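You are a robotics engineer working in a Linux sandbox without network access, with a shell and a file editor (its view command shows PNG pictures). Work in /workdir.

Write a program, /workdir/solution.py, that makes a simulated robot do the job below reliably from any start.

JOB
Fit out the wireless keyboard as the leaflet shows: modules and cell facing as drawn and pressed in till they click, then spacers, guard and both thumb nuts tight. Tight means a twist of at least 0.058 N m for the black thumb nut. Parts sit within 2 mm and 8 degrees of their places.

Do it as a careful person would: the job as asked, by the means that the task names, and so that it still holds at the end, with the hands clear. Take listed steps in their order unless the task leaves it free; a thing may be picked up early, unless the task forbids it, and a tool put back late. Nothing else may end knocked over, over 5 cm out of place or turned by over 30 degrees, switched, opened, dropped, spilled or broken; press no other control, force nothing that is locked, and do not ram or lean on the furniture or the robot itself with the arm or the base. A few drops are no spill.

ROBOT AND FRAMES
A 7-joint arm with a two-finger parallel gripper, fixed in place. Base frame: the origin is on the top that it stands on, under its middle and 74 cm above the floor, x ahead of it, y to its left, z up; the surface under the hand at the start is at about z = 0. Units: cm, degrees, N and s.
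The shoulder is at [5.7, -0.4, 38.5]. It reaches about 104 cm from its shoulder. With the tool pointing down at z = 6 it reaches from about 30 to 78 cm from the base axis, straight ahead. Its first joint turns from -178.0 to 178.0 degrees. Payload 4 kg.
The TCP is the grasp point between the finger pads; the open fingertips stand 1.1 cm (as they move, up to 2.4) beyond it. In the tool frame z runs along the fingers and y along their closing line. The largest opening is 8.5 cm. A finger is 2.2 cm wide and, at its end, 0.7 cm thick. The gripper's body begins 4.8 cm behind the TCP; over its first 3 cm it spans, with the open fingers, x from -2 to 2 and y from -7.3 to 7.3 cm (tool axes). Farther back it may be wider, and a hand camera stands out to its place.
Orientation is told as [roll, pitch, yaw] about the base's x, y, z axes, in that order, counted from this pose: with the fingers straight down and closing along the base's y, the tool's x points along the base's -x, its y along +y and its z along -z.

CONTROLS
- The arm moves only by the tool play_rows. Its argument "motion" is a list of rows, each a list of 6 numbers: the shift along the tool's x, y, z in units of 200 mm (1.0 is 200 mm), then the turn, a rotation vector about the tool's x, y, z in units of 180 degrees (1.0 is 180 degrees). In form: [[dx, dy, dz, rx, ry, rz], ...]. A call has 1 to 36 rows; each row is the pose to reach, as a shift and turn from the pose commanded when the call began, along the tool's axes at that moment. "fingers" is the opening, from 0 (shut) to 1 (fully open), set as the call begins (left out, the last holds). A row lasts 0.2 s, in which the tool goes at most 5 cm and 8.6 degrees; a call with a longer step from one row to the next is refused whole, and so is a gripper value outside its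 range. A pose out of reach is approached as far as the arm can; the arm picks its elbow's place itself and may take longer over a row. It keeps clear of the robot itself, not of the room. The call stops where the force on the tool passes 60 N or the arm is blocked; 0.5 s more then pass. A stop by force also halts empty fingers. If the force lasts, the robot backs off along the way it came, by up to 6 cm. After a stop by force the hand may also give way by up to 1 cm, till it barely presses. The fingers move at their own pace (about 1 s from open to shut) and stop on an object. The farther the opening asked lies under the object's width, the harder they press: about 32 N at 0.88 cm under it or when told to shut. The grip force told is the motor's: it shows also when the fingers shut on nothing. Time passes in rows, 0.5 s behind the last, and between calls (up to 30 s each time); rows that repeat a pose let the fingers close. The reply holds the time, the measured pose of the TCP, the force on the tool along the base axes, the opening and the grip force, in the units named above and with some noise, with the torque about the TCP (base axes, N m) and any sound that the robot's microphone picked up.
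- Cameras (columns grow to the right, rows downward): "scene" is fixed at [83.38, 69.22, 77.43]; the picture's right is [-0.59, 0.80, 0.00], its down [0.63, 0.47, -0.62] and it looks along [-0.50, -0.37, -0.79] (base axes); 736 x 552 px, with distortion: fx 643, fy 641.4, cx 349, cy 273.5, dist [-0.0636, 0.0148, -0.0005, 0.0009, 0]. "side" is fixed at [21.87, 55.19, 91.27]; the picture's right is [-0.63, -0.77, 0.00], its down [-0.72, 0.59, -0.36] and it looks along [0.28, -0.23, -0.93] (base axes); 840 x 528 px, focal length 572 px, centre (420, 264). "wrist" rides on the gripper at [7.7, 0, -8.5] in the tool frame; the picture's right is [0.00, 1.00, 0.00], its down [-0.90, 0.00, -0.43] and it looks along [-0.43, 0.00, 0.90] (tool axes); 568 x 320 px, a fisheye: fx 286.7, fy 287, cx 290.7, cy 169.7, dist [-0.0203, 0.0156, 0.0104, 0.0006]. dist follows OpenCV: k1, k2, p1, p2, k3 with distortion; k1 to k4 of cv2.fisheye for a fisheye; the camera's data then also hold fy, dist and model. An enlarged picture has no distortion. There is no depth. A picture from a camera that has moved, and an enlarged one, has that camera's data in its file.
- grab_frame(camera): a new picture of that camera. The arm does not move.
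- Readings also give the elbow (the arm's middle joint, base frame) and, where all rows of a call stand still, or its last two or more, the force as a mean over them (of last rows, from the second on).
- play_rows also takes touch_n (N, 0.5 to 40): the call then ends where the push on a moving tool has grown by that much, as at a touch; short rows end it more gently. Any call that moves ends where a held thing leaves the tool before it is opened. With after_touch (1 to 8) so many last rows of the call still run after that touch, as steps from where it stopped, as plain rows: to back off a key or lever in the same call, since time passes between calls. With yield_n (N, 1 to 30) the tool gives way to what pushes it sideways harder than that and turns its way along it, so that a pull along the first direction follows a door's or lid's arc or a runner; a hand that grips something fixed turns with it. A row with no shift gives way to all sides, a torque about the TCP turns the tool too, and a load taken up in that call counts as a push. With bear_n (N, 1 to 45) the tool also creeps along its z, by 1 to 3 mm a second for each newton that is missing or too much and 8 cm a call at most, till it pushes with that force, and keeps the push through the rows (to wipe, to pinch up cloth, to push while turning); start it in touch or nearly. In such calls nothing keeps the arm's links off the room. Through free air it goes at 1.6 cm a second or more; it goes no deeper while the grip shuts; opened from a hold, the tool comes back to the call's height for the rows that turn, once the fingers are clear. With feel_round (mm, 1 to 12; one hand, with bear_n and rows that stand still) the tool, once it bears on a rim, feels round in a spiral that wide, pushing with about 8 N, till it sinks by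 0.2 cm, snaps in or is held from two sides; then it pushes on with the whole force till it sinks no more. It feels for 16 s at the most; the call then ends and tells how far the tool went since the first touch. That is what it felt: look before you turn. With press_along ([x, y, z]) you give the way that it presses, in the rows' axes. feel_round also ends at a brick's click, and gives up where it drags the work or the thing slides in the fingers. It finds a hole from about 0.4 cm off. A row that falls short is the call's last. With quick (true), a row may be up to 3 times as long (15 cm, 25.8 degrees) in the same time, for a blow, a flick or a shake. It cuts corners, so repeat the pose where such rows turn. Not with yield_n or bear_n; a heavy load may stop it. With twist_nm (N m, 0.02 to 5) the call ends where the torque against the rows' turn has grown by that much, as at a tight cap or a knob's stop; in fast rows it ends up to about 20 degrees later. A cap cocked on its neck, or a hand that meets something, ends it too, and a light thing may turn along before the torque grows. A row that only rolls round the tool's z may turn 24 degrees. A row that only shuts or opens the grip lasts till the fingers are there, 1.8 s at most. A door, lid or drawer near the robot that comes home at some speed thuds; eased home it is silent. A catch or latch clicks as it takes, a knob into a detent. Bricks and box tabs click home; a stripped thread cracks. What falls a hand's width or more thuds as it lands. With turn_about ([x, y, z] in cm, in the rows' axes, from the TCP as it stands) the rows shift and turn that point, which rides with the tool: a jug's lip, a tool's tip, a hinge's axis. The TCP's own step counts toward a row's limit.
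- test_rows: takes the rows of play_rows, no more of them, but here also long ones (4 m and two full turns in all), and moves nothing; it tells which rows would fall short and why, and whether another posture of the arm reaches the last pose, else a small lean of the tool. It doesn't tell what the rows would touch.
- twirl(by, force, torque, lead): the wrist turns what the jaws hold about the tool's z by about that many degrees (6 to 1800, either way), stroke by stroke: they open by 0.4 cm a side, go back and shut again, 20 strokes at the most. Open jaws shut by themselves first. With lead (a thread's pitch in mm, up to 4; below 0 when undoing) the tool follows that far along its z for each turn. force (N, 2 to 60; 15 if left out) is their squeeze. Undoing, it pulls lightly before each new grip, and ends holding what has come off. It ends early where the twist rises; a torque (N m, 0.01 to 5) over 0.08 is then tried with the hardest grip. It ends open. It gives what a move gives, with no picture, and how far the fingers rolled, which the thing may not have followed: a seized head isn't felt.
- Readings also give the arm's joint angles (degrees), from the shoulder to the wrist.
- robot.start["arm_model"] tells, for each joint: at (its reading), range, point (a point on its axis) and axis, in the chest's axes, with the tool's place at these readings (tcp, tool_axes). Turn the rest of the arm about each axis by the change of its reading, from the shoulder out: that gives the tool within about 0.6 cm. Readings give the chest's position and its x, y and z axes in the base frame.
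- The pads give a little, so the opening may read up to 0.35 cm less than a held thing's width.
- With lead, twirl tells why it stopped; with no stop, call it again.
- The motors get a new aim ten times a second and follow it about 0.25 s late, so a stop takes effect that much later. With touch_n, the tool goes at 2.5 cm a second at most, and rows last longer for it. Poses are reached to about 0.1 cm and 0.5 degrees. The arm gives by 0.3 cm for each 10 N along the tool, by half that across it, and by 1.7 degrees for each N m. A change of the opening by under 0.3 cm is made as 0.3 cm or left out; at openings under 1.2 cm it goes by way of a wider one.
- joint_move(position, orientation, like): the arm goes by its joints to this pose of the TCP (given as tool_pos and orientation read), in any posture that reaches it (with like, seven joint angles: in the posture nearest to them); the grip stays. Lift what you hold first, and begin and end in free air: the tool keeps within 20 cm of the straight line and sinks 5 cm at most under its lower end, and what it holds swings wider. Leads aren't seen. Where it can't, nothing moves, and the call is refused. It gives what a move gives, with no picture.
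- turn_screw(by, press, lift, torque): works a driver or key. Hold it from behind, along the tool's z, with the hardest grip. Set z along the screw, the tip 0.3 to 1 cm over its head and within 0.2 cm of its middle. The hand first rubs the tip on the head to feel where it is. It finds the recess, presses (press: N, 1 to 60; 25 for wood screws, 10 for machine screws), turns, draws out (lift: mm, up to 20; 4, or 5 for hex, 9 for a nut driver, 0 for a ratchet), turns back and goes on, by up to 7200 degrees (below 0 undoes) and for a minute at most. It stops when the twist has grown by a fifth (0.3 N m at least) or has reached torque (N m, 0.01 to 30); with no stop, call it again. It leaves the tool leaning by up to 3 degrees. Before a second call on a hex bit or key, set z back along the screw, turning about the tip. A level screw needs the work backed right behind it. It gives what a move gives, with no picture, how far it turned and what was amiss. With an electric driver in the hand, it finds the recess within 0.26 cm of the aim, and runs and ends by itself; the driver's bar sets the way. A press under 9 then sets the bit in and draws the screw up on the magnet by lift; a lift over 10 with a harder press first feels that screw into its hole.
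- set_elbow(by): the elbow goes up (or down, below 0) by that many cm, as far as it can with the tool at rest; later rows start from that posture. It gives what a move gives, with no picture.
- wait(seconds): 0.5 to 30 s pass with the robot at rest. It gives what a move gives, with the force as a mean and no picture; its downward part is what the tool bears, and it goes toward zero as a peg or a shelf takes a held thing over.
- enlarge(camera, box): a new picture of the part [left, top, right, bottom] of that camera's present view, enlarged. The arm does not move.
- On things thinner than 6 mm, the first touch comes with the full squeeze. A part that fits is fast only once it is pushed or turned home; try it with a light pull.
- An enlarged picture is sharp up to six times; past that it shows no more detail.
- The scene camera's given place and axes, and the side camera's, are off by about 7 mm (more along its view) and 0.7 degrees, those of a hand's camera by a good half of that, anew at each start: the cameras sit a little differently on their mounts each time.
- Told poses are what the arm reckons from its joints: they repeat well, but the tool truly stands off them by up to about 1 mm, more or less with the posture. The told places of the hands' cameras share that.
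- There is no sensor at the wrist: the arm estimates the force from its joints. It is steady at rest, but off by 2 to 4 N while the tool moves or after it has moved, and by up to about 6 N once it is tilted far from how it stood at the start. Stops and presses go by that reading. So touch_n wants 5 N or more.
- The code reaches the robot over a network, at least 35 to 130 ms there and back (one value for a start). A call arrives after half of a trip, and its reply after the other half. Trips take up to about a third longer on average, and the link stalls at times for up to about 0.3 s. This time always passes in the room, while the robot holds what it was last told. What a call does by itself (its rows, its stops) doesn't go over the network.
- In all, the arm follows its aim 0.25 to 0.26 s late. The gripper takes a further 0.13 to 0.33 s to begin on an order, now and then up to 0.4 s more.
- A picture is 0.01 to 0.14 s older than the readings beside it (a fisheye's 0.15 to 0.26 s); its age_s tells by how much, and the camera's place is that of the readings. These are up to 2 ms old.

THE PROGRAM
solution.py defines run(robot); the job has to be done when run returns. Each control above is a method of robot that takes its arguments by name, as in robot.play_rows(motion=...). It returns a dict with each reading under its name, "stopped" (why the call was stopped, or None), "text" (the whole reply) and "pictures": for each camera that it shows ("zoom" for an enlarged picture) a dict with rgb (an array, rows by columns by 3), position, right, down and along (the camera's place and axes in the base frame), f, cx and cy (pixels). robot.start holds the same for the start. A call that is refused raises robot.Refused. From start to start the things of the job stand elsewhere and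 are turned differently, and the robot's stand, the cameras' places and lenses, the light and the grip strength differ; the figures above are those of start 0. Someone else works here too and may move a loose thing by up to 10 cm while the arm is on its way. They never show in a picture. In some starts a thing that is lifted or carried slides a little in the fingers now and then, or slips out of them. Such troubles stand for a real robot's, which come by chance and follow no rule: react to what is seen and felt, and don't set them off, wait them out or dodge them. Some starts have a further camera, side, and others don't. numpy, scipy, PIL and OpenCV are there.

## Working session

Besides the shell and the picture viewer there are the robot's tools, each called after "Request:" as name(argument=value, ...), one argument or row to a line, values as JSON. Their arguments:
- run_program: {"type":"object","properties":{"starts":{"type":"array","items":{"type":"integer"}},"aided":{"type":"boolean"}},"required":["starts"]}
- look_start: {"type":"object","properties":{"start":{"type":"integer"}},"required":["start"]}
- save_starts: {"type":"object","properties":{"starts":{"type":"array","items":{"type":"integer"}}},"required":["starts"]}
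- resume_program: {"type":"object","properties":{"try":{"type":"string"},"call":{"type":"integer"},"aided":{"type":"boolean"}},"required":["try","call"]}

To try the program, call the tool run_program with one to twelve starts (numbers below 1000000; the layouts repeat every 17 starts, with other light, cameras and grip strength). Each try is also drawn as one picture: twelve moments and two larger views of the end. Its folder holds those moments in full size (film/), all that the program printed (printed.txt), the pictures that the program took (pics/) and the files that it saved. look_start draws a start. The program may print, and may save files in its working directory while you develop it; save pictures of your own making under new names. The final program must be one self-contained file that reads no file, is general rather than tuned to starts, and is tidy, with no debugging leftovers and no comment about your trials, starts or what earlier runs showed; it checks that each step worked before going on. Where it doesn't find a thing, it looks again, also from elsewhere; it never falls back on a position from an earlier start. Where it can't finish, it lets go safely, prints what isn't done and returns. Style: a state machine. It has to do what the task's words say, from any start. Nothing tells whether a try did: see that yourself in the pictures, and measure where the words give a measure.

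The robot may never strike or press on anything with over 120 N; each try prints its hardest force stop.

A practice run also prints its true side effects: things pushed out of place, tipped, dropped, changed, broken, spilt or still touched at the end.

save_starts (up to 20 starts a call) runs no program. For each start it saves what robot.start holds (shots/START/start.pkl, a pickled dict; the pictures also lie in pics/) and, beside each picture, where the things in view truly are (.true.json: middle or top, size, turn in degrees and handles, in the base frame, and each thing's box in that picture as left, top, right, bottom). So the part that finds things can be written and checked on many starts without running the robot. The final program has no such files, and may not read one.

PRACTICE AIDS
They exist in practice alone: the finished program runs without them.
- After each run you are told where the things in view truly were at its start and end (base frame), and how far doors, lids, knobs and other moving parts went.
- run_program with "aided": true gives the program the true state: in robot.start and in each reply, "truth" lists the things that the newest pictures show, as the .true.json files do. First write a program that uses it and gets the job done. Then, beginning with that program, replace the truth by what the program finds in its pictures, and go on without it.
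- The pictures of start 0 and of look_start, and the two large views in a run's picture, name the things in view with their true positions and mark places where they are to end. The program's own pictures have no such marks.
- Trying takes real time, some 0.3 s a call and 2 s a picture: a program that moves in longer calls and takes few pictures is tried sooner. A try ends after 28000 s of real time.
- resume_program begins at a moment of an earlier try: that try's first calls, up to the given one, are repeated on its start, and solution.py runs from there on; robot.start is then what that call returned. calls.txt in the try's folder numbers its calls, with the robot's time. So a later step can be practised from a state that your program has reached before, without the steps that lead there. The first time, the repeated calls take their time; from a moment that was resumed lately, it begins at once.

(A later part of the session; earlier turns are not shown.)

```bash
cd /workdir; cat src/s2_vision.py
```

```text
# ---------------------------------------------------------------- pictures

class View:
    """An enlarged picture and the pose of the camera that took it."""

    def __init__(self, picture, correction, white=(1, 1, 1)):
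        axes = np.array([picture["right"], picture["down"], picture["along"]]).T
        self.told = pose(picture["position"], Rotation.from_matrix(axes).as_matrix())
        self.pose = self.told @ correction
        self.f, self.centre = picture["f"], np.array([picture["cx"], picture["cy"]])
        self.image = cv2.GaussianBlur(np.float32(picture["rgb"] / white), (0, 0), 0.8)
        self.size = np.array(self.image.shape[1::-1])
        self.masks = []

    @property
    def eye(self):
        return self.pose[:3, 3]

    def project(self, points):
        q = (points - self.eye) @ self.pose[:3, :3]
        return q[..., :2] / np.maximum(q[..., 2:], 1e-3) * self.f + self.centre

    def rays(self, pixels):
        flat = (pixels - self.centre) / self.f
        return unit(np.concatenate([flat, np.ones_like(flat[..., :1])], -1) @ self.pose[:3, :3].T)

    def holds(self, pixels, border=3):
        return ((pixels >= border) & (pixels < self.size - border)).all(-1)

    def scale(self, point):
        """Pixels for each cm at that point."""
        return self.f / ((point - self.eye) @ self.pose[:3, 2])

    def sample(self, pixels, blur=0.0):
        image = cv2.GaussianBlur(self.image, (0, 0), blur) if blur > 0.5 else self.image
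        pixels = pixels.astype(np.float32)
        return cv2.remap(image, pixels[..., 0], pixels[..., 1], cv2.INTER_LINEAR, borderMode=cv2.BORDER_REPLICATE)

    def edge_map(self, faint):
        """At each pixel a vector at twice the angle of the edge there, of length 1 for a clear one."""
        smooth = cv2.GaussianBlur(self.image, (0, 0), 1.1)
        dx, dy = (cv2.Sobel(smooth, -1, *order) / (smooth.mean(2, keepdims=True) + 40) for order in ((1, 0), (0, 1)))
        twofold = np.dstack([(dx * dx - dy * dy).sum(2), 2 * (dx * dy).sum(2)])
        return twofold / (norm(twofold)[..., None] + faint)

    def cast(self, shape, T, rays):
        return shape.cast(carry(inverse(T), self.eye), rays @ T[:3, :3])

    def hidden(self, rays, depth):
        """Which rays meet one of the things in front (masks) short of the given depth."""
        covered = np.zeros(len(rays), bool)
        for shape, T in self.masks:
            covered |= self.cast(shape, T, rays)[1] < depth
        return covered


def outline(shape, T, view, fine=True):
    """The edge points that the view shows, with their pixels and their normals in the picture."""
    index = shape.edges_seen(carry(inverse(T), view.eye), fine)
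    points = carry(T, shape.dots[index])
    pixels = view.project(points)
    normals = unit(view.project(points + 0.01 * shape.tangents[index] @ T[:3, :3].T) - pixels)[:, ::-1] * [-1, 1]
    keep = view.holds(pixels, 5)
    for side in (-4, 4):
        keep &= ~view.hidden(view.rays(pixels + side * normals), norm(points - view.eye))
    return points[keep], pixels[keep], normals[keep]


def edge_offsets(view, pixels, normals, reach):
    """Along each normal, the offset of the nearest clear edge and its contrast."""
    steps = np.arange(-np.ceil(reach) - 2, np.ceil(reach) + 3)
    line = pixels[:, None] + normals[:, None] * steps[:, None]
    across = (normals[:, ::-1] * [1, -1])[:, None]
    colour = sum(view.sample(line + w * across) for w in (-2, 0, 2)) / 3
    slope = norm(colour[:, 2:] - colour[:, :-2]) / ((colour[:, 2:] + colour[:, :-2]).mean(2) / 2 + 40)
    before, here, after = slope[:, :-2], slope[:, 1:-1], slope[:, 2:]
    steps = steps[2:-2]
    merit = np.minimum(here, 0.4) * ((here >= before) & (here > after)) * np.exp(-0.5 * (steps / (0.6 * reach)) ** 2)
    pick = np.arange(len(pixels)), merit.argmax(1)
    fine = 0.5 * (before - after)[pick] / ((before + after - 2 * here)[pick] - 1e-9)
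    return steps[pick[1]] + np.clip(fine, -0.5, 0.5), here[pick] * (merit[pick] > 0)


class Fit:
    """A pose laid on the edges in pictures. support is the share of the outline that the pictures bear out.

    doubt tells how far the pose may be from T: three shifts along the axes given, and three turns about them.
    """

    def __init__(self, shape, T, views, reaches, doubt=(1, 1, 1, 20, 20, 20), axes=np.eye(3)):
        play = [0.03 * view.scale(T[:3, 3]) if len(views) > 1 else 1e-3 for view in views for _ in "uv"]
        frame = block_diag(axes, axes, np.eye(len(play)))
        prior = frame / np.square(np.r_[doubt, play]) @ frame.T
        self.pose, self.support, self.certainty = T, 0.0, prior[:6, :6]
        self.slips = np.zeros((len(views), 2))
        for reach in reaches:
            J, offsets, contrast = (np.concatenate(column) for column in zip(*(
                self.equations(shape, view, k, reach) for k, view in enumerate(views))))
            if len(J) < 10:
                return
            clear = np.clip((contrast - 0.02) / 0.08, 0, 1)
            step, pull = np.zeros(len(prior)), prior @ np.r_[gap(self.pose, T), -self.slips.ravel()]
            for width in np.maximum(0.7, 0.6 * reach * 0.75 ** np.arange(6)):
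                weights = clear / (1 + ((offsets - J @ step) / width) ** 2) ** 2 / 4
                normal = J.T @ (J * weights[:, None]) + prior
                step = np.linalg.solve(normal, J.T @ (weights * offsets) + pull)
            self.pose, self.certainty = nudged(self.pose, step[:3], step[3:6]), normal[:6, :6]
            self.slips += step[6:].reshape(-1, 2)
            self.support = np.mean(clear * (np.abs(offsets - J @ step) < 1.2))

    def equations(self, shape, view, k, reach):
        points, pixels, normals = outline(shape, self.pose, view, reach < 6)
        if not len(points):
            return np.zeros((0, 6 + self.slips.size)), [], []
        shift = np.stack([((view.project(points + 1e-4 * e) - pixels) * normals).sum(1) for e in (X, Y, Z)], 1) / 1e-4
        spin = np.radians(np.cross(points - self.pose[:3, 3], shift))
        slip = np.kron(np.eye(len(self.slips))[k], normals)
        return (np.hstack([shift, spin, slip]), *edge_offsets(view, pixels + self.slips[k], normals, reach))


def pixel_grid(low, high, step):
    return np.dstack(np.meshgrid(np.arange(low[0], high[0], step), np.arange(low[1], high[1], step)))


def slide_onto(shape, T, view, reach, grain=0.15):
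    """Slides a drawing of the shape over the picture by up to reach; gives the pose and how alike they are there."""
    middle = carry(T, shape.corners.mean(0))
    step = max(2.0, grain * view.scale(middle))
    corners = view.project(carry(T, shape.corners))
    low, high = np.maximum(corners.min(0), 0), np.minimum(corners.max(0), view.size)
    if (high - low).min() < 8 * step:
        return T, 0.0
    grid = pixel_grid(low, high, step)
    rays = view.rays(grid.reshape(-1, 2))
    solid, depth = view.cast(shape, T, rays)
    drawing = np.float32([np.mean(COLOURS[paint]) for paint in shape.paints])[solid].reshape(grid.shape[:2])
    known = (np.isfinite(depth) & ~view.hidden(rays, depth)).reshape(grid.shape[:2]).astype(np.float32)
    margin = int(reach * view.scale(middle) / step) + 1
    seen = view.sample(pixel_grid(low - margin * step, high + margin * step, step), step / 2).mean(2)
    alike = np.nan_to_num(cv2.matchTemplate(seen, drawing, cv2.TM_CCOEFF_NORMED, mask=known), posinf=0, neginf=0)
    _, best, _, at = cv2.minMaxLoc(alike)
    ray = view.rays(view.project(middle) + (np.array(at) - margin) * step)
    return nudged(T, view.eye + ray * (middle - view.eye)[2] / ray[2] - middle), best


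def sweep(shape, T, views, reach, turns, step=0.3):
    """The poses, shifted on the level and turned, in which a large shape's outline best meets the edges."""
    maps = [cv2.GaussianBlur(view.edge_map(0.1), (0, 0), 0.5 * step * view.scale(T[:3, 3])) for view in views]
    seen = [shape.edges_seen(carry(inverse(T), view.eye)) for view in views]
    seen = [index[np.linspace(0, len(index) - 1, 150).astype(int)] for index in seen]
    shifts = box(np.arange(-reach[0], reach[0], step), np.arange(-reach[1], reach[1], step), [0]) @ T[:3, :3].T
    found = []
    for spin in turns:
        turned, merit = nudged(T, spin=Z * spin), 0
        for view, edges, index in zip(views, maps, seen):
            points = carry(turned, shape.dots[index])
            a, b = unit(view.project(points + 0.01 * shape.tangents[index] @ turned[:3, :3].T) - view.project(points)).T
            q = np.float32((points - view.eye) @ view.pose[:3, :3]) + np.float32(shifts @ view.pose[:3, :3])[:, None]
            met = cv2.remap(edges, q[..., :2] / q[..., 2:] * np.float32(view.f) + np.float32(view.centre), None, cv2.INTER_NEAREST)
            merit = merit + met.reshape(len(q), -1) @ np.float32(np.c_[b * b - a * a, -2 * a * b].ravel())
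        found.append((merit.max(), nudged(turned, shifts[merit.argmax()])))
    return [T for _, T in sorted(found, key=lambda entry: -entry[0])[:3]]


def tint(colours):
    """Colours in terms that shade changes little: two ratios and a muted brightness."""
    logs = np.log(np.asarray(colours, np.float32) + 10)
    return np.stack([logs[..., 0] - logs[..., 1], logs[..., 2] - logs[..., 1], 0.15 * logs.mean(-1)], -1)


def likeness(tints, paint):
    """From 0 to 1, how well each tint goes with the range of the paint's shades."""
    least = np.full(tints.shape[:-1], np.inf, np.float32)
    shades = tint(SHADES[paint])
    for a, b in zip(shades, shades[1:]):
        share = np.clip((tints - a) @ (b - a) / ((b - a) @ (b - a)), 0, 1)
        least = np.minimum(least, norm(tints - a - share[..., None] * (b - a)))
    return 1 / (1 + (least / 0.1) ** 4)


def commonness(tints, examples):
    """From 0 to 1, how usual each tint is among the examples, or among their shadows."""
    def cells(values):
        return tuple(np.clip((values - [-1, -1, 0.3]) / 0.025, 0, [79, 79, 23]).astype(int).reshape(-1, 3).T)

    counts = np.zeros((80, 80, 24))
    for darker, weight in enumerate((1, 0.6, 0.4, 0.2, 0.1, 0.04)):
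        np.add.at(counts, cells(examples - [0, 0, 0.03 * darker]), weight / len(examples))
    return np.tanh(gaussian_filter(counts, (1.2, 1.2, 0.8))[cells(tints)] / 0.001).reshape(tints.shape[:-1])


class Pattern:
    """Spots on a shape's faces and dots on its long edges, with the directions from which each one shows."""

    def __init__(self, shape, marks):
        self.marks = np.array(marks)
        dice = np.random.default_rng(0)
        hulls = [ConvexHull(points) for points in shape.solids]
        triangles = np.vstack([hull.points[hull.simplices] for hull in hulls])
        areas = norm(np.cross(triangles[:, 1] - triangles[:, 0], triangles[:, 2] - triangles[:, 0])) / 2
        pick = np.searchsorted(np.cumsum(areas), (np.arange(500) + 0.5) / 500 * areas.sum())
        spots = (triangles[pick] * dice.dirichlet((1, 1, 1), 500)[..., None]).sum(1)
        normals = np.vstack([hull.equations[:, :3] for hull in hulls])[pick] * areas.sum() / 500
        paints = np.repeat(shape.paints, [len(hull.simplices) for hull in hulls])[pick]
        self.directions = unit(dice.normal(size=(400, 3)))
        exposed = np.array([shape.cast(eye, unit(spots - eye))[1] > norm(spots - eye) - 0.001 for eye in 19 * self.directions])
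        keep = exposed.any(0)
        self.spots, self.normals, self.exposed = np.float32(spots[keep]), np.float32(normals[keep]), exposed[:, keep]
        self.paints, self.layers = np.unique(paints[keep], return_inverse=True)
        seen = [shape.edges_seen(eye, False) for eye in 19 * self.directions]
        picks = np.array([index[np.linspace(0, len(index) - 1, 100).astype(int)] for index in seen])
        self.dots, self.tangents = np.float32(shape.dots[picks]), np.float32(shape.tangents[picks])
        self.length = np.array([len(index) for index in seen]) * 0.1


class Match:
    """Rates many poses of a pattern at once by the colours and the edges in one view."""
    STEP = 4

    def __init__(self, pattern, view, centre, radius):
        self.pattern, self.view, self.scale = pattern, view, view.scale(centre) / self.STEP
        grid = pixel_grid((0, 0), view.size, self.STEP)
        tints = tint(view.sample(grid, 1.5))
        shown = ~view.hidden(view.rays(grid.reshape(-1, 2)), norm(centre - view.eye) + 0.5).reshape(grid.shape[:2])
        around = shown & (norm(grid - view.project(centre)) > radius * view.scale(centre))
        usual = commonness(tints, tints[around if around.sum() > 500 else shown])
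        maps = [np.clip(np.log((likeness(tints, paint) + 0.02) / (usual + 0.02)) / 3, -1, 1) for paint in pattern.paints]
        maps += list(cv2.resize(view.edge_map(0.3), grid.shape[1::-1], interpolation=cv2.INTER_AREA).transpose(2, 0, 1))
        self.sharp = np.float32(maps) * shown

    def blur(self, width):
        self.maps = gaussian_filter(self.sharp, (0, width * self.scale, width * self.scale))
        self.maps[-2:] *= np.hypot(1, 1.6 * width * self.scale)
        self.maps[:, [0, -1]] = self.maps[:, :, [0, -1]] = 0

    def rate(self, R, t, slip=(0, 0)):
        pattern, view = self.pattern, self.view
        toward = np.float32((unit(view.eye - t)[:, None] @ R)[:, 0])
        side = (toward @ pattern.directions.T).argmax(1)
        axes, origin = np.float32(R.transpose(0, 2, 1) @ view.pose[:3, :3]), np.float32((t - view.eye) @ view.pose[:3, :3])[:, None]

        def cells(q):
            return [np.clip((q[..., k] / q[..., 2] * view.f + view.centre[k] + slip[k]) / self.STEP + 0.5, 0, size - 1).astype(np.int32)
                    for k, size in zip((1, 0), self.maps.shape[1:])]

        rows, columns = cells(pattern.spots @ axes + origin)
        colour = (np.maximum(toward @ pattern.normals.T, 0) * pattern.exposed[side] * self.maps[pattern.layers, rows, columns]).sum(1)
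        rows, columns = cells(pattern.dots[side] @ axes + origin)
        a, b = np.moveaxis((pattern.tangents[side] @ axes)[..., :2], 2, 0)
        edge = (b * b - a * a) * self.maps[-2, rows, columns] - 2 * a * b * self.maps[-1, rows, columns]
        return colour + 0.25 * pattern.length[side] * (edge - 0.3 * (a * a + b * b)).mean(1)


def breed(matches, R, t, freedom, count):
    """Breeds the best from many guesses at a pose; gives the leading ones that differ from each other."""
    dice, marks = np.random.default_rng(0), matches[0].pattern.marks
    for width, kept, rounds in ((0.2, 200, 4), (0.1, 80, 5), (0.05, 30, 6), (0.025, 12, 6)):
        for match in matches:
            match.blur(width)
        merit = sum(match.rate(R, t) for match in matches)
        leaders = distinct(marks @ R.transpose(0, 2, 1) + t[:, None], merit, kept)
        R, t, merit = R[leaders], t[leaders], merit[leaders]
        for _ in range(rounds):
            steps = width * dice.uniform(0.2, 1, (12 * len(R), 1)) * dice.normal(size=(12 * len(R), 6)) @ freedom
            young_R, young_t = Rotation.from_rotvec(steps[:, 3:]).as_matrix() @ np.tile(R, (12, 1, 1)), np.tile(t, (12, 1)) + steps[:, :3]
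            young = sum(match.rate(young_R, young_t) for match in matches)
            best = young.reshape(12, -1).argmax(0) * len(R) + np.arange(len(R))
            better = young[best] > merit
            R[better], t[better], merit[better] = young_R[best[better]], young_t[best[better]], young[best[better]]
    return [pose(t[k], R[k]) for k in distinct(marks @ R.transpose(0, 2, 1) + t[:, None], merit, count)]


def distinct(marks, merit, count):
    order, leaders = np.argsort(-merit), []
    while len(order) and len(leaders) < count:
        leaders.append(order[0])
        order = order[norm(marks[order] - marks[order[0]]).max(1) > 0.3]
    return leaders


@functools.lru_cache(None)
def pattern_of(kind):
    return Pattern(SHAPES[kind], MARKS[kind])


def best_fit(fits, matches):
    """Of (odds, fit) pairs the likeliest fit; its credit is how well both edges and colours bear it out."""
    for odds, fit in fits:
        merit = np.mean([match.rate(fit.pose[None, :3, :3], fit.pose[None, :3, 3], slip) for match, slip in zip(matches, fit.slips)])
        fit.credit = odds * fit.support * merit
    return max((fit for _, fit in fits), key=lambda fit: fit.credit)


def recognise(kind, views, spot, ground):
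    """The fit of a part that lies about there: at rest on the ground or, less likely, leaning on something."""
    shape, dice, count = SHAPES[kind], np.random.default_rng(0), 10000
    matches = [Match(pattern_of(kind), view, spot, shape.radius + 1) for view in views]
    R, t = Rotation.random(count, random_state=0).as_matrix(), spot + dice.normal(size=(count, 3)) * [0.55, 0.55, 0.35]
    fits = [(0.88, Fit(shape, T, views, (12, 8, 6, 4, 3, 2))) for T in breed(matches, R, t, np.eye(6), 3)]
    rest = (R[:, 2] @ shape.ups.T).argmax(1)
    R = Rotation.from_rotvec(dice.uniform(0, 2 * np.pi, (count, 1)) * Z).as_matrix() @ np.array([righting(up) for up in shape.ups])[rest]
    t[:, 2] = ground + shape.heights[rest]
    fits += [(1.0, Fit(shape, T, views, (10, 8, 6, 4, 3, 2), (1, 1, 0.03, 0.3, 0.3, 20)))
             for T in breed(matches, R, t, np.diag([1, 1, 0, 0, 0, 1]), 4)]
    return best_fit(fits, matches)


def follow(kind, view, T, hand):
    """The fit of a held part that should be at T, but may have slid or swung between the pads."""
    shape, dice, count, axes = SHAPES[kind], np.random.default_rng(0), 2000, hand[:3, :3]
    if kind == "guard":
        guesses = [nudged(T, axes @ [x, 0, 0], axes @ [0, tilt, 0]) for x in (0, -0.6, 0.6) for tilt in (0, -4, 4, -9, 9)]
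        fits = [Fit(shape, guess, [view], (6, 4, 3, 2), (0.3, 0.01, 0.03, 0.1, 1.5, 0.2), axes) for guess in guesses]
        return max(fits, key=lambda fit: fit.support * (1.1 if fit is fits[0] else 1))
    matches = [Match(pattern_of(kind), view, T[:3, 3], shape.radius + 1)]
    freedom = np.diag([1, 0, 1, 0, 1, 0]) @ block_diag(axes, axes).T
    steps = 0.35 * dice.normal(size=(count, 6)) @ freedom
    others = breed(matches, Rotation.from_rotvec(steps[:, 3:]).as_matrix() @ T[:3, :3], T[:3, 3] + steps[:, :3], freedom, 3)
    return best_fit([(1.0 if guess is T else 0.85, Fit(shape, guess, [view], (14, 10, 6, 4, 3, 2), (0.15, 0.1, 0.06, 1, 2, 2), axes))
                     for guess in [T] + others], matches)


def blobs(kind, views, room, middle, radius):
    """Spots that stand out in the part's colours where no known thing has them, the strongest first."""
    grid = pixel_grid(middle[:2] - radius, middle[:2] + radius, 0.25)
    points = np.dstack([grid, room.floor(grid.reshape(-1, 2), ("board", "keyboard")).reshape(grid.shape[:2]) + 0.7])
    strength, shown = 0, 0
    for view in views:
        pixels = view.project(points)
        rays, tints = view.rays(pixels.reshape(-1, 2)), tint(view.sample(pixels, 0.08 * view.scale(middle)))
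        known = room.paints_met(view.eye, rays).reshape(grid.shape[:2])
        clear = view.holds(pixels) & ~view.hidden(rays, np.inf).reshape(known.shape) & (known != "paper")
        marks = 0
        for paint, weight in TELLTALES[kind].items():
            like = likeness(tints, paint)
            like -= cv2.morphologyEx(cv2.GaussianBlur(like, (0, 0), 1), cv2.MORPH_OPEN, np.ones((13, 13)))
            marks += weight * np.maximum(like, 0) * cv2.erode(np.uint8(clear & (known != paint)), np.ones((4, 4)))
        marks *= np.where(np.isin(known, ("", "mat")), 1, 0.4)
        strength, shown = strength + np.sqrt(gaussian_filter(marks, 1.6 * SHAPES[kind].radius + 0.5)), shown + clear
    strength = (strength / np.maximum(shown, 1.5)) ** 2
    peaks = (strength == cv2.dilate(strength, np.ones((9, 9)))) & (strength > 0.012)
    return sorted(zip(strength[peaks], points[peaks]), key=lambda peak: -peak[0])
```

```bash
cd /workdir; cat src/s3_arm.py
```

```text
# ---------------------------------------------------------------- the arm

HOME = np.diag([-1.0, 1.0, -1.0])
FULL_OPENING = 8.5
PAD_WIDTH, PAD_THICKNESS, PAD_LENGTH = 2.2, 0.72, 3.75


def tip_depth(opening):
    """How far the fingertips stand beyond the TCP."""
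    return np.sqrt(5.71 ** 2 - (opening / 2 - 0.53) ** 2) - 3.285


def finger_boxes(opening):
    """The pads, their backs and the links, as spans along the tool's axes."""
    tip, y = tip_depth(opening), opening / 2
    one = [(span(PAD_WIDTH / 2), (y, y + PAD_THICKNESS), (tip - PAD_LENGTH, tip)),
           (span(0.75), (y + PAD_THICKNESS, y + 1.35), (tip - PAD_LENGTH, tip - 0.55)),
           (span(1.9), (y, y + 1.6), (tip - 7.0, tip - PAD_LENGTH)),
           (span(1.4), (y + 1.6, y + 3.4), (tip - 7.0, tip - PAD_LENGTH))]
    return one + [(x, (-b, -a), z) for x, (a, b), z in one]


HAND_BODY = np.vstack([skin(span(2.0), span(7.5), (-9.6, -4.7), 1.5), rod(3.9, np.arange(-27, -9, 2.0), 12),
                       skin((-5.5, -3.0), span(2.2), (-12.4, -8.2), 1.5), skin((6.3, 9.8), span(1.5), (-11.7, -8.1), 1.2),
                       skin((3.3, 7.8), span(5.0), (-17.2, -13.8), 2.0), rod(5.5, (-29, -32, -35), 12)])


@functools.lru_cache(None)
def finger_points(opening):
    return np.vstack([skin(*spans, 0.3 if k % 4 < 2 else 1.0) for k, spans in enumerate(finger_boxes(opening))])


class Kinematics:
    def __init__(self, start):
        model, chest = start["arm_model"], pose(start["chest position"], np.array(start["chest axes"]).T)
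        self.at, (self.low, self.high) = np.array(model["at"]), np.array(model["range"]).T
        self.points, self.axes = carry(chest, model["point"]), unit(np.array(model["axis"]) @ chest[:3, :3].T)
        self.tool = chest @ pose(model["tcp"], np.array(model["tool_axes"]).T)
        self.wrist = carry(inverse(self.tool), self.points[5])
        self.shoulder = self.points[1]
        self.upper, self.fore = norm(self.points[3] - self.points[1]), norm(self.points[5] - self.points[3])

    def forward(self, q):
        """The tool's pose, and a point on each joint's axis with its direction."""
        T, points, axes = np.eye(4), [], []
        for point, axis, change in zip(self.points, self.axes, q - self.at):
            points.append(T[:3, :3] @ point + T[:3, 3])
            axes.append(T[:3, :3] @ axis)
            R = turn(axis * change)
            T = T @ pose(point - R @ point, R)
        return T @ self.tool, np.array(points), np.array(axes)

    def stretch(self, T):
        """The share of the arm's length that this pose takes up."""
        return norm(carry(T, self.wrist) - self.shoulder) / (self.upper + self.fore)

    def postures(self, T, swings=(0, 20, -20, 45, -45)):
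        """Joint angles for the pose, with the elbow up or swung aside by the third joint."""
        wrist = carry(T, self.wrist)
        out = wrist - self.shoulder
        cosine = (out @ out - self.upper ** 2 - self.fore ** 2) / (2 * self.upper * self.fore)
        if not -0.8 < cosine < 0.95:
            return
        bend = np.degrees(np.arccos(cosine))
        lean = angle(out, Z) - heading([self.upper + self.fore * cosine, self.fore * np.sqrt(1 - cosine ** 2)])
        for swing in swings:
            q = np.array([heading(out), lean, swing, bend, 0, 0, 0])
            for _ in range(12):
                straight, points, axes = self.forward(q)
                if norm(wrist - points[5]) < 0.1:
                    break
                J = np.radians(np.cross(axes, points[5] - points))[[0, 1, 3]].T
                q[[0, 1, 3]] += np.clip(np.linalg.lstsq(J, wrist - points[5], rcond=None)[0], -25, 25)
            else:
                continue
            frame = np.array([np.cross(axes[5], axes[4]), axes[5], axes[4]])
            M = frame @ T[:3, :3] @ straight[:3, :3].T @ frame.T
            first, middle = heading(M[:2, 2]), angle(M[:, 2], Z)
            last = heading((turn(-Y * middle) @ turn(-Z * first) @ M)[:, 0])
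            for ends in ([first, middle, last], [first + 180, -middle, last + 180]):
                angles = wrap(np.r_[q[:4], ends])
                if self.slack(angles) > 3:
                    yield angles

    def slack(self, q):
        return np.minimum(q - self.low, self.high - q).min()

    def links(self, q):
        """The tool's pose, and points along the middle of the upper arm, the forearm and the wrist."""
        T, points, _ = self.forward(q)
        chain = points[[1, 3, 5, 6]]
        return T, np.vstack([np.linspace(a, b, 8) for a, b in zip(chain, chain[1:])])


class Arm:
    """The robot's controls in terms of poses, with its newest readings."""

    def __init__(self, robot):
        self.robot, self.clicks, self.still = robot, 0, True
        self.note(robot.start)

    def note(self, reply):
        self.reply = reply
        self.pose = pose(reply["tool_pos"], Rotation.from_euler("xyz", reply["orientation"], degrees=True).as_matrix() @ HOME)
        self.joints, self.opening, self.stopped = np.array(reply["joint angles"]), reply["opening"], reply["stopped"]
        self.clicks += any(line.startswith("heard") and ("snap" in line or "click" in line) for line in reply["text"].split("\n"))

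    def call(self, control, **arguments):
        try:
            self.note(getattr(self.robot, control)(**arguments))
        except self.robot.Refused as refusal:
            raise Refusal(f"{control} was refused: {refusal}")
        self.still = control == "wait"
        if "heard" in self.reply["text"]: print("   ", [l for l in self.reply["text"].split("\n") if "heard" in l])  #dbg

    def motion(self, poses):
        """The rows that lead through the poses; their turns count on past a half turn."""
        rows, spin = [], np.zeros(3)
        for T in poses:
            step = gap(np.eye(4), inverse(self.pose) @ T)
            spin = min((step[3:], step[3:] - 360 * unit(step[3:])), key=lambda option: norm(option - spin))
            rows.append(np.r_[step[:3] / 20, spin / 180].tolist())
        return rows

    def reaches(self, poses):
        """Whether the arm could go through the poses from its present posture."""
        try:
            reply = self.robot.test_rows(motion=self.motion(poses))
            if reply.get("would fall short") or not hasattr(self, "shown"): self.shown = note("test", len(poses), reply["text"][:150])  #dbg
            return not reply.get("would fall short")
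        except self.robot.Refused:
            return False

    def play(self, poses, **options):
        self.call("play_rows", motion=self.motion(poses), **options)

    def line(self, T, pace):
        """Poses on the straight way to T, at most pace apart."""
        step = gap(self.pose, T)
        count = int(np.clip(np.ceil(max(norm(step[:3]) / pace, norm(step[3:]) / 5)), 1, 35))
        return [nudged(self.pose, step[:3] * share, step[3:] * share) for share in np.arange(1, count + 1) / count] + [T]

    def trace(self, poses):
        for first in range(0, len(poses), 24):
            self.play(poses[first:first + 24])
            if self.stopped:
                raise Setback(self.stopped)
        if norm(gap(self.pose, poses[-1]) * [1, 1, 1, 0.2, 0.2, 0.2]) > 0.8:
            raise Setback("the hand did not arrive")

    def glide(self, T, pace=1.0):
        self.trace(self.line(T, pace))

    def settle(self, T):
        """Small moves that take up what is left between the hand and the pose."""
        for _ in range(3):
            step = gap(self.pose, T)
            if norm(step[:3]) > 0.06 or norm(step[3:]) > 0.6:
                self.glide(T, 0.3)

    def feel(self, rise, pace, force=6.5):
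        """Moves down, or up, and tells whether something was met on the way."""
        self.play(self.line(nudged(self.pose, Z * rise), pace), touch_n=force)
        return bool(self.stopped)

    def bear(self, force, **options):
        self.play([self.pose] * 4, bear_n=force, **options)

    def swing(self, T, q):
        """Goes to the pose by the joints; tells whether the robot took the order."""
        orientation = Rotation.from_matrix(T[:3, :3] @ HOME).as_euler("xyz", degrees=True)
        try:
            self.call("joint_move", position=T[:3, 3].tolist(), orientation=orientation.tolist(), like=q.tolist())
        except Refusal as refusal:  #dbg
            print("   ", str(refusal)[:300])  #dbg
            return False  #dbg
        except Refusal:
            return False
        if self.stopped or norm(gap(self.pose, T)[:3]) > 1:
            raise Setback(self.stopped or "the hand did not arrive")
        return True

    def fingers(self, opening):
        self.play([self.pose] * 3, fingers=float(np.clip(opening / FULL_OPENING, 0, 1)))

    def rest(self):
        if not self.still:
            self.call("wait", seconds=0.5)
```

```bash
cd /workdir; cat src/s4_plan.py
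```

```text
# ---------------------------------------------------------------- moving about

class Room:
    """What stands where, for keeping clear of it."""

    def __init__(self):
        self.things = {"stand": (STAND, np.eye(4))}

    def distances(self, points, skip=(), within=8.0):
        """How far each point is from the nearest thing, up to within."""
        least = np.full(len(points), within)
        for name, (shape, T) in self.things.items():
            if name not in skip:
                local = carry(inverse(T), points)
                near = ((local > shape.low - within) & (local < shape.high + within)).all(1)
                if near.any():
                    least[near] = np.minimum(least[near], shape.distance(local[near]))
        return least

    def clearance(self, points, skip=(), within=8.0):
        return min(points[:, 2].min(), self.distances(points, skip, within).min())

    def floor(self, spots, names):
        """The height of the table, or of the top of one of these things, at each spot."""
        eye = np.r_[spots.mean(0), 3000]
        rays = unit(np.c_[spots, np.zeros(len(spots))] - eye)
        depths = [shape.cast(carry(inverse(T), eye), rays @ T[:3, :3])[1] for name, (shape, T) in self.things.items() if name in names]
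        return np.maximum(0, eye[2] + np.min(depths, 0) * rays[:, 2])

    def paints_met(self, eye, rays):
        paints, nearest = np.full(len(rays), "", "U8"), np.full(len(rays), np.inf)
        for shape, T in self.things.values():
            solid, depth = shape.cast(carry(inverse(T), eye), rays @ T[:3, :3])
            paints, nearest = np.where(depth < nearest, shape.paints[solid], paints), np.minimum(depth, nearest)
        return paints

    def in_sight(self, eye, points):
        """Whether neither the leaflet nor the robot's stand hides the points."""
        rays = unit(points - eye)
        return all((shape.cast(carry(inverse(T), eye), rays @ T[:3, :3])[1] > norm(points - eye) - 1).all()
                   for name, (shape, T) in self.things.items() if name in ("leaflet", "stand"))


class Pilot:
    """Takes the hand from one free pose to another."""

    def __init__(self, arm, kinematics, room):
        self.arm, self.kinematics, self.room = arm, kinematics, room
        self.load, self.hub = np.zeros((0, 3)), None

    def hand(self):
        fingers = [skin(*spans, 1.5) for spans in finger_boxes(self.arm.opening)]
        return np.vstack([HAND_BODY, self.load] + fingers)

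    def posture(self, T, near=None):
        """The best joint angles for the pose that keep the arm off the room, or None."""
        def cost(q):
            travel = 0 if near is None else 0.15 * np.abs(q - near).max()
            return abs(q[2]) + 0.5 * abs(q[4]) + 2 * max(0, 25 - abs(q[5])) + 2 * max(0, 20 - self.kinematics.slack(q)) + travel

        for q in sorted(self.kinematics.postures(T), key=cost):
            if self.kinematics.slack(q) > 6 and self.room.clearance(self.kinematics.links(q)[1], ("stand",)) > 6:
                return q
        return None

    def approach(self, T, height, near=None):
        """Joint angles for the pose that much above T, such that the hand can go straight down to T; or None."""
        low = self.posture(T, near)
        if low is None:
            return None
        for q in self.kinematics.postures(nudged(T, Z * height), (low[2],)):
            if np.abs(q - low).max() < 25 and self.kinematics.slack(q) > 6:
                return q
        return None

    def passable(self, a, b, hand, margin):
        """Whether the joints may run evenly from a to b."""
        start, end = self.kinematics.forward(a)[0][:3, 3], self.kinematics.forward(b)[0][:3, 3]
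        for share in np.linspace(0, 1, int(np.abs(b - a)[:6].max() / 2 + abs(b - a)[6] / 8) + 3)[1:-1]:
            T, links = self.kinematics.links(a + (b - a) * share)
            if T[2, 3] < min(start[2], end[2]) - 4 or norm(T[:3, 3] - start - (end - start) * share) > 18:
                return False
            if self.room.clearance(carry(T, hand), within=3.0) < margin or self.room.clearance(links, ("stand",)) < 5.5:
                return False
        return True

    def raised(self, T, q, height):
        """A pose that much higher, drawn in toward the shoulder if need be, with its posture."""
        inward = unit((self.kinematics.shoulder - T[:3, 3]) * [1, 1, 0])
        for pull in (0, 3, 7):
            higher = nudged(T, Z * height + inward * pull)
            options = list(self.kinematics.postures(higher, (q[2],)))
            if options and height:
                return [(higher, min(options, key=lambda option: np.abs(option - q).max()))]
        return []

    def routes(self, T, q):
        """Lists of stops on the way to the pose, the plainest first."""
        here, now = self.arm.pose, self.arm.joints
        yield []
        for height in (4, 9, 16):
            leave, arrive = self.raised(here, now, height), self.raised(T, q, height)
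            yield from (arrive, leave, leave + arrive)
        for height, share in itertools.product((0, 6, 14, 24), (0.5, 0, 1) if self.hub is not None else ()):
            middle = self.hub.copy()
            middle[6] = now[6] + (q[6] - now[6]) * share
            yield self.raised(here, now, height) + [(self.kinematics.forward(middle)[0], middle)] + self.raised(T, q, height)

    def travel(self, T, q=None):
        q = self.posture(T, self.arm.joints) if q is None else q
        if q is None:
            raise Setback("a pose is out of reach")
        hand = self.hand()
        margin = min(2.0, 0.7 * min(self.room.clearance(carry(end, hand)) for end in (self.arm.pose, T)))
        for route in self.routes(T, q):
            stops = [self.arm.joints] + [angles for _, angles in route] + [q]
            if all(self.passable(a, b, hand, margin) for a, b in zip(stops, stops[1:])) \
                    and all(self.arm.swing(*stop) for stop in route + [(T, q)]):
                return
        raise Setback("there is no free way to a pose")

    def gates(self, a, b):
        """The points beside the keyboard by which to go from a to b, so that nothing is carried over the keys."""
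        kit = self.room.things["keyboard"][1]
        sides = [np.sign(x) * (abs(x) > 11.5) for x in carry(inverse(kit), [a, b])[:, 0]]
        return [carry(kit, [14 * side, ROW + 1.5, 0]) for side in sides if side and sides[0] != sides[1]]

    def way(self, T, depth):
        """Poses along which a held part can be carried to T, from where it can go down by depth; or None."""
        here, hand = self.arm.pose, self.hand()
        margin = min(1.5, 0.7 * min(self.room.clearance(carry(end, hand)) for end in (here, T)))
        tilt = turn_of(righting(T[2, :3], here[2, :3]))
        yaw = turn_of(T[:3, :3] @ turn(-tilt) @ here[:3, :3].T)[2]
        points = self.gates(here[:3, 3], T[:3, 3]) + [T[:3, 3]]
        for spin in (yaw, yaw - 360 * np.sign(yaw)):
            tests = 0
            for lift, rise_first, slow_turn in itertools.product((0, 1.5, 4, 8, 14), (0, 1), (0, 1)):
                top = max(here[2, 3], T[2, 3]) + lift
                stops = [here[:3, 3]] + [np.r_[point[:2], top] for point in [here[:3, 3]] * rise_first + points] + [T[:3, 3]]
                shares = np.r_[np.zeros(1 + rise_first), np.linspace(1 / len(points) if slow_turn else 1, 1, len(points)), 1]
                path = []
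                for a, b, before, after in zip(stops, stops[1:], shares, shares[1:]):
                    count = int(np.ceil(max(norm(b - a) / 2, (after - before) * (abs(spin) + norm(tilt)) / 7)))
                    path += [pose(point, turn(Z * spin * share) @ here[:3, :3] @ turn(tilt * share)) for point, share in
                             zip(np.linspace(a, b, count + 1)[1:], np.linspace(before, after, count + 1)[1:])]
                if tests < 3 and all(self.room.clearance(carry(S, hand), within=2.0) > margin for S in path):
                    tests += 1
                    if self.arm.reaches(path[::len(path) // 33 + 1] + [T, nudged(T, -Z * depth)]):
                        return path + [T]
        return None


# ---------------------------------------------------------------- choosing grips

Pinch = collections.namedtuple("Pinch", "axes width line seats")
Grasp = collections.namedtuple("Grasp", "grip width opening posture work cost")
HOVER = 3.5
LEAN_BACK, LEAN_FORWARD = 61, 46


def pinches(kind):
    """The ways to close on a part: axes with y along the closing line, and the line on the part that the pads meet."""
    if kind in SOCKETS:
        half_x, half_y = SHAPES[kind].solids[0].max(0)[:2]
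        return [Pinch(turn(Z * 90), 2 * half_x, np.linspace(-X, X, 40) * half_y, True),
                Pinch(np.eye(3), 2 * half_y, np.linspace(-X, X, 40) * half_x, False)]
    if kind == "cell":
        return [Pinch(turn(Y * roll) @ turn(Z * 90), 1.4, np.linspace(-X, X, 40) * 2.4, True) for roll in range(0, 360, 10)] \
            + [Pinch(turn(Y * roll), 4.96, np.linspace(-X, X, 10) * 0.25, False) for roll in (0, 180)]
    if kind == "guard":
        return [Pinch(turn(X * roll), 5.4, np.linspace(-X, X, 100) * 9.7, True) for roll in (0, 180)]
    width, ends = (1.2, (-1.0, 1.0)) if kind == "spacer" else (1.6, (-0.28, 0.34))
    return [Pinch(turn(Z * spin), width, np.linspace(*ends, 20)[:, None] * Z, True) for spin in range(0, 180, 15)]


def layings(kind, closing):
    """The ways to lay a part down from a grip: its direction that then points up, and how much work is left."""
    if kind == "cell":
        tilts, up = dict.fromkeys(range(0, 360, 30 if abs(closing[1]) < 0.5 else 180), 1), np.cross(closing, Y + 1e-3 * X)
    else:
        tilts, up = dict(spacer={0: 1, 180: 1, 90: 4, -90: 4}, nut={0: 1, 90: 4, -90: 4, 180: 7},
                         guard={0: 1, 180: 1}).get(kind, {0: 1, 180: 6}), Z - closing * closing[2]
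    if kind in SOCKETS and abs(closing[0]) > 0.7:
        # Stood on one end and leaning toward its pins, a module drops onto them.
        tilts.update({side * tilt: 1.3 + tilt / 60 for tilt in range(31, 78, 5) for side in (-1, 1)})
    return [(turn(closing * tilt) @ unit(up), work) for tilt, work in tilts.items()]


def strain(R, up):
    """The cost of the hand's lean, steep where its body or its camera nears the table; infinite beyond that."""
    share = angle(R[:, 2], -up) / (LEAN_BACK if R[:, 0] @ up > 0 else LEAN_FORWARD)
    return 0.3 * share ** 2 + 0.2 * share ** 8 if share < 1.1 else np.inf


def likes(kind, step=15):
    """The turns that leave a part as it was."""
    if kind == "cell":
        return [turn(Y * roll) for roll in range(360)]
    spins, flips = dict(spacer=(step, 180), nut=(step, 360), guard=(180, 180)).get(kind, (360, 360))
    return [turn(Z * spin) @ turn(X * flip) for spin in range(0, 360, spins) for flip in range(0, 360, flips)]


def squared(kind, T):
    """For a round part, the same pose with its x axis level."""
    if kind not in ("cell", "spacer", "nut"):
        return T
    axis = Y if kind == "cell" else Z
    across = np.cross(T[:3, :3] @ axis, Z)
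    return T if norm(across) < 0.08 else pose(T[:3, 3], righting(T[:3, 0], across * (np.sign(across @ T[:3, 0]) or 1)) @ T[:3, :3])


def at_rest(kind, T, work):
    """Where a part that is let go in the pose T comes to lie, on a floor at the height 0."""
    corners = carry(T, SHAPES[kind].corners)
    pivot = corners[corners[:, 2] < corners[:, 2].min() + 0.05].mean(0)
    R = righting(T[:3, 2]) if kind in SOCKETS and work < 3 else np.eye(3)
    T = pose(pivot - R @ pivot, R) @ T
    return nudged(T, -Z * carry(T, SHAPES[kind].corners)[:, 2].min())


class Planner:
    """Chooses how to take a part: so that it can go straight to its seat, or else be laid down better."""

    def __init__(self, pilot, room):
        self.pilot, self.room = pilot, room

    def options(self, kind, T, pinch, R, floor):
        """For one attitude R of the hand to the part: (cost, where the fingertips stand, the work then left)."""
        world = T[:3, :3] @ R
        tips = box(np.arange(-2.6, 2.61, 0.2), [0], np.arange(-1.7, 1.61, 0.05))
        line = pinch.line @ pinch.axes.T @ R
        inside = np.minimum(PAD_WIDTH / 2 - np.abs(line[:, 0] - tips[:, :1]), tips[:, 2:] - line[:, 2])
        met = inside > 0.04
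        bite, length = inside.max(1), met.mean(1) * norm(line[-1] - line[0])
        off_centre = norm(met @ line / np.maximum(met.sum(1), 1)[:, None])
        cost = 3 * np.exp(-np.maximum(bite, 0) / 0.08) + 0.1 / (length + 0.02) + 0.12 * off_centre + 0.04 * norm(tips) \
            + strain(world, Z) + 0.8 * abs(world[2, 1])

        def lowest(points, up):
            return points @ up - PAD_WIDTH / 2 * abs(up[0]) - (pinch.width / 2 + 0.5 + PAD_THICKNESS) * abs(up[1])

        cost[T[2, 3] + lowest(tips, world[2]) < floor + 0.07] = np.inf
        found = []
        if pinch.seats and (pinch.axes[:, 2] @ R[:, 2] < -0.999 or kind == "spacer" and R[2, 2] > 0.999):
            offsets, depths = SEATING_GRIPS[kind]
            found += [(0.3 * abs(x - offsets[0]) + 0.5 * abs(z - depths[0]) + 0.6 * norm(world[2, :2]), np.array([x, 0, z]), 0)
                      for x in offsets for z in depths if T[2, 3] + lowest(np.array([x, 0, z]), world[2]) > floor + 0.07]
        for up, work in layings(kind, R[:, 1]):
            if strain(R, up) < 0.51:
                fall = np.maximum(0, (SHAPES[kind].corners @ up).min() + 0.08 - lowest(tips, up @ R))
                total = np.where(fall < 0.6, cost + work + 1.5 * fall + 1.3 * strain(R, up), np.inf).reshape(27, -1)
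                best = total.argmin(1) + np.arange(27) * total.shape[1]
                found += [(total.flat[k], tips[k], work) for k in np.r_[best, best - 6] if total.flat[k] < work + 4]
        return found

    def attitudes(self, kind, T):
        """The pinches, with the hand's axes in the part's frame, for which the hand stands clear above the table."""
        for pinch in pinches(kind):
            closing, up = pinch.axes[:, 1], T[2, :3]
            axes = pinch.axes if pinch.seats or abs(closing @ up) > 0.2 else righting(closing, closing - up * (closing @ up)) @ pinch.axes
            for side, lean in itertools.product((0, 180), range(-180, 180, 5)):
                R = axes @ turn(Y * lean) @ hand_axes(side)
                if strain(R, up) < np.inf and abs(R[:, 1] @ up) < 0.6:
                    yield pinch, R

    def choose(self, name, kind, T, shunned=(), margin=0.08):
        """The cheapest grasp that the room and the arm allow; those like the shunned grips cost more."""
        found, attitudes = [], list(self.attitudes(kind, T))
        floor = self.room.floor(T[None, :2, 3], ("board",))[0]
        for k, (pinch, R) in enumerate(attitudes):
            world = T[:3, :3] @ R
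            penalty = sum(0.6 for old in shunned if norm(turn_of(world @ old[:3, :3].T)) < 20)
            penalty += norm(turn_of(world @ self.pilot.arm.pose[:3, :3].T)) / 4000
            found += [(cost + penalty, k, tips, work) for cost, tips, work in self.options(kind, T, pinch, R, floor)]
        best, postures = None, {}
        for cost, k, tips, work in sorted(found, key=lambda option: option[0]):
            if best and cost >= best.cost:
                break
            if postures.get(k, True) is None:
                continue
            width, R = attitudes[k][0].width, attitudes[k][1]
            grip = pose(R @ (tips - Z * tip_depth(width)), R)
            body = self.room.clearance(carry(T @ grip, HAND_BODY), (name,), 2.0)
            if body < -1.0:
                postures[k] = None
            for play, extra in ((1.1, 0), (0.6, 0.15)) * int(body > 0.9):
                fingers = carry(T @ grip, finger_points(round(width + play, 2)))
                free = self.room.distances(fingers, (name, "board"), 0.6).min()
                total = cost + extra + 1.2 * (0.6 - free) ** 2
                if (not best or total < best.cost) and free > margin and self.room.clearance(fingers, (name,), 0.6) > min(margin, 0.04) \
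                        and self.room.clearance(fingers + Z * HOVER / 2, (name,), 0.6) > margin:
                    if k not in postures:
                        postures[k] = self.pilot.approach(T @ grip, HOVER, self.pilot.arm.joints)
                    if postures[k] is not None:
                        best = Grasp(grip, width, width + play, postures[k], work, total)
        return best

    def seatings(self, name, kind, seat, held, width):
        """The held part's poses on its seat that leave room for the hand, the handiest first."""
        ways = []
        for like in likes(kind) if kind != "nut" or norm(held[:2, 3]) < 0.15 else ():
            T = seat @ pose(R=like) @ inverse(held)
            lean = angle(T[:3, 2], -Z)
            if lean < (4 if kind == "nut" else 8):
                ways.append((lean + norm(gap(self.pilot.arm.pose, T)[3:]) / 200, T))
        fingers = finger_points(round(width + 0.7, 2))
        return [T @ held for _, T in sorted(ways, key=lambda way: way[0]) if self.room.clearance(carry(T, HAND_BODY), (name,), 2.0) > 0.9
                and self.room.clearance(carry(T, fingers), (name,), 0.6) > (-0.3 if kind in SOCKETS else 0)]

    def free_spots(self, name, need):
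        """Places on the board with that much room round them, near the hand and within easy reach."""
        local = box(np.arange(-27, 27.1, 0.5), np.arange(-8, 9.1, 0.5), [BOARD_TOP + 0.5])
        spots = carry(self.room.things["board"][1], local)
        free = np.minimum(self.room.distances(spots, ("board", name), 5.0), (BOARD.high[:2] - np.abs(local[:, :2])).min(1))
        out = norm((spots - self.pilot.kinematics.shoulder)[:, :2])
        merit = np.minimum(free, need) - 0.02 * norm(spots - self.pilot.arm.pose[:3, 3]) - 0.2 * np.maximum(0, np.abs(out - 49) - 16)
        return spots[distinct(spots[:, None] / 13, merit, 10)] - Z * 0.5

    def settings(self, name, kind, held, width):
        """The ways to set the held part on a free place: the work then left, the hand's pose, and where the part comes to lie."""
        hand, corners, fingers = self.pilot.arm.pose, carry(held, SHAPES[kind].corners), finger_points(round(width + 0.7, 2))
        ways = []
        for up, work in layings(kind, held[1, :3]):
            up = held[:3, :3] @ up
            fall = max(0.05, (corners @ up).min() + 0.08 - (fingers @ up).min())
            cost = work + 1.5 * fall + 0.5 * strain(np.eye(3), up)
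            if cost < np.inf and fall < 0.9:
                ways.append((cost, work, pose(Z * (fall - (corners @ up).min()), righting(up))))
        for _, work, tilted in sorted(ways, key=lambda way: way[0]):
            rest = at_rest(kind, tilted @ held, work)
            for spot in self.free_spots(name, SHAPES[kind].radius + (1.0 if work == 1 else 2.0)):
                frames = [pose(spot, turn(Z * azimuth)) @ pose(-rest[:3, 3] * [1, 1, 0]) for azimuth in range(0, 360, 30)]
                for frame in sorted(frames, key=lambda frame: norm(gap(hand, frame @ tilted)[3:])):
                    T = frame @ tilted
                    if self.room.clearance(carry(T, HAND_BODY), (name,), 2.0) > 0.9 \
                            and self.room.distances(carry(T, np.vstack([fingers, corners])), ("board", name), 1.0).min() > 0.5:
                        if self.pilot.posture(T) is not None:
                            yield work, T, frame @ rest

    def laying(self, name, kind, held, width):
        """A setting after which the part is easily taken again: the way to above it, the hand's pose, and the part's."""
        settings = self.settings(name, kind, held, width)
        for _ in range(8):
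            rated = []
            for work, T, rest in itertools.islice(settings, 12):
                after = self.choose(name, kind, squared(kind, rest))
                rated.append((after.cost if after else 20, T, rest))
                if rated[-1][0] < 0.4:
                    break
            for cost, T, rest in sorted(rated, key=lambda entry: entry[0])[:4]:
                way = cost < (0.8 if work < 3 else work) and self.pilot.way(nudged(T, Z * HOVER), HOVER)
                if way:
                    note(f"lay work {work:.1f} then {cost:.2f} lean {angle(T[:3, 2], -Z):.0f}", carry(inverse(self.room.things["board"][1]), rest[:3, 3]), len(rated))  #dbg
                    return way, T, rest
        for _, T, rest in itertools.islice(self.settings(name, kind, held, width), 0, 400, 5):
            way = self.pilot.way(nudged(T, Z * HOVER), HOVER)
            if way:
                return way, T, rest
        raise Setback("there is no free place to lay the part down")
```

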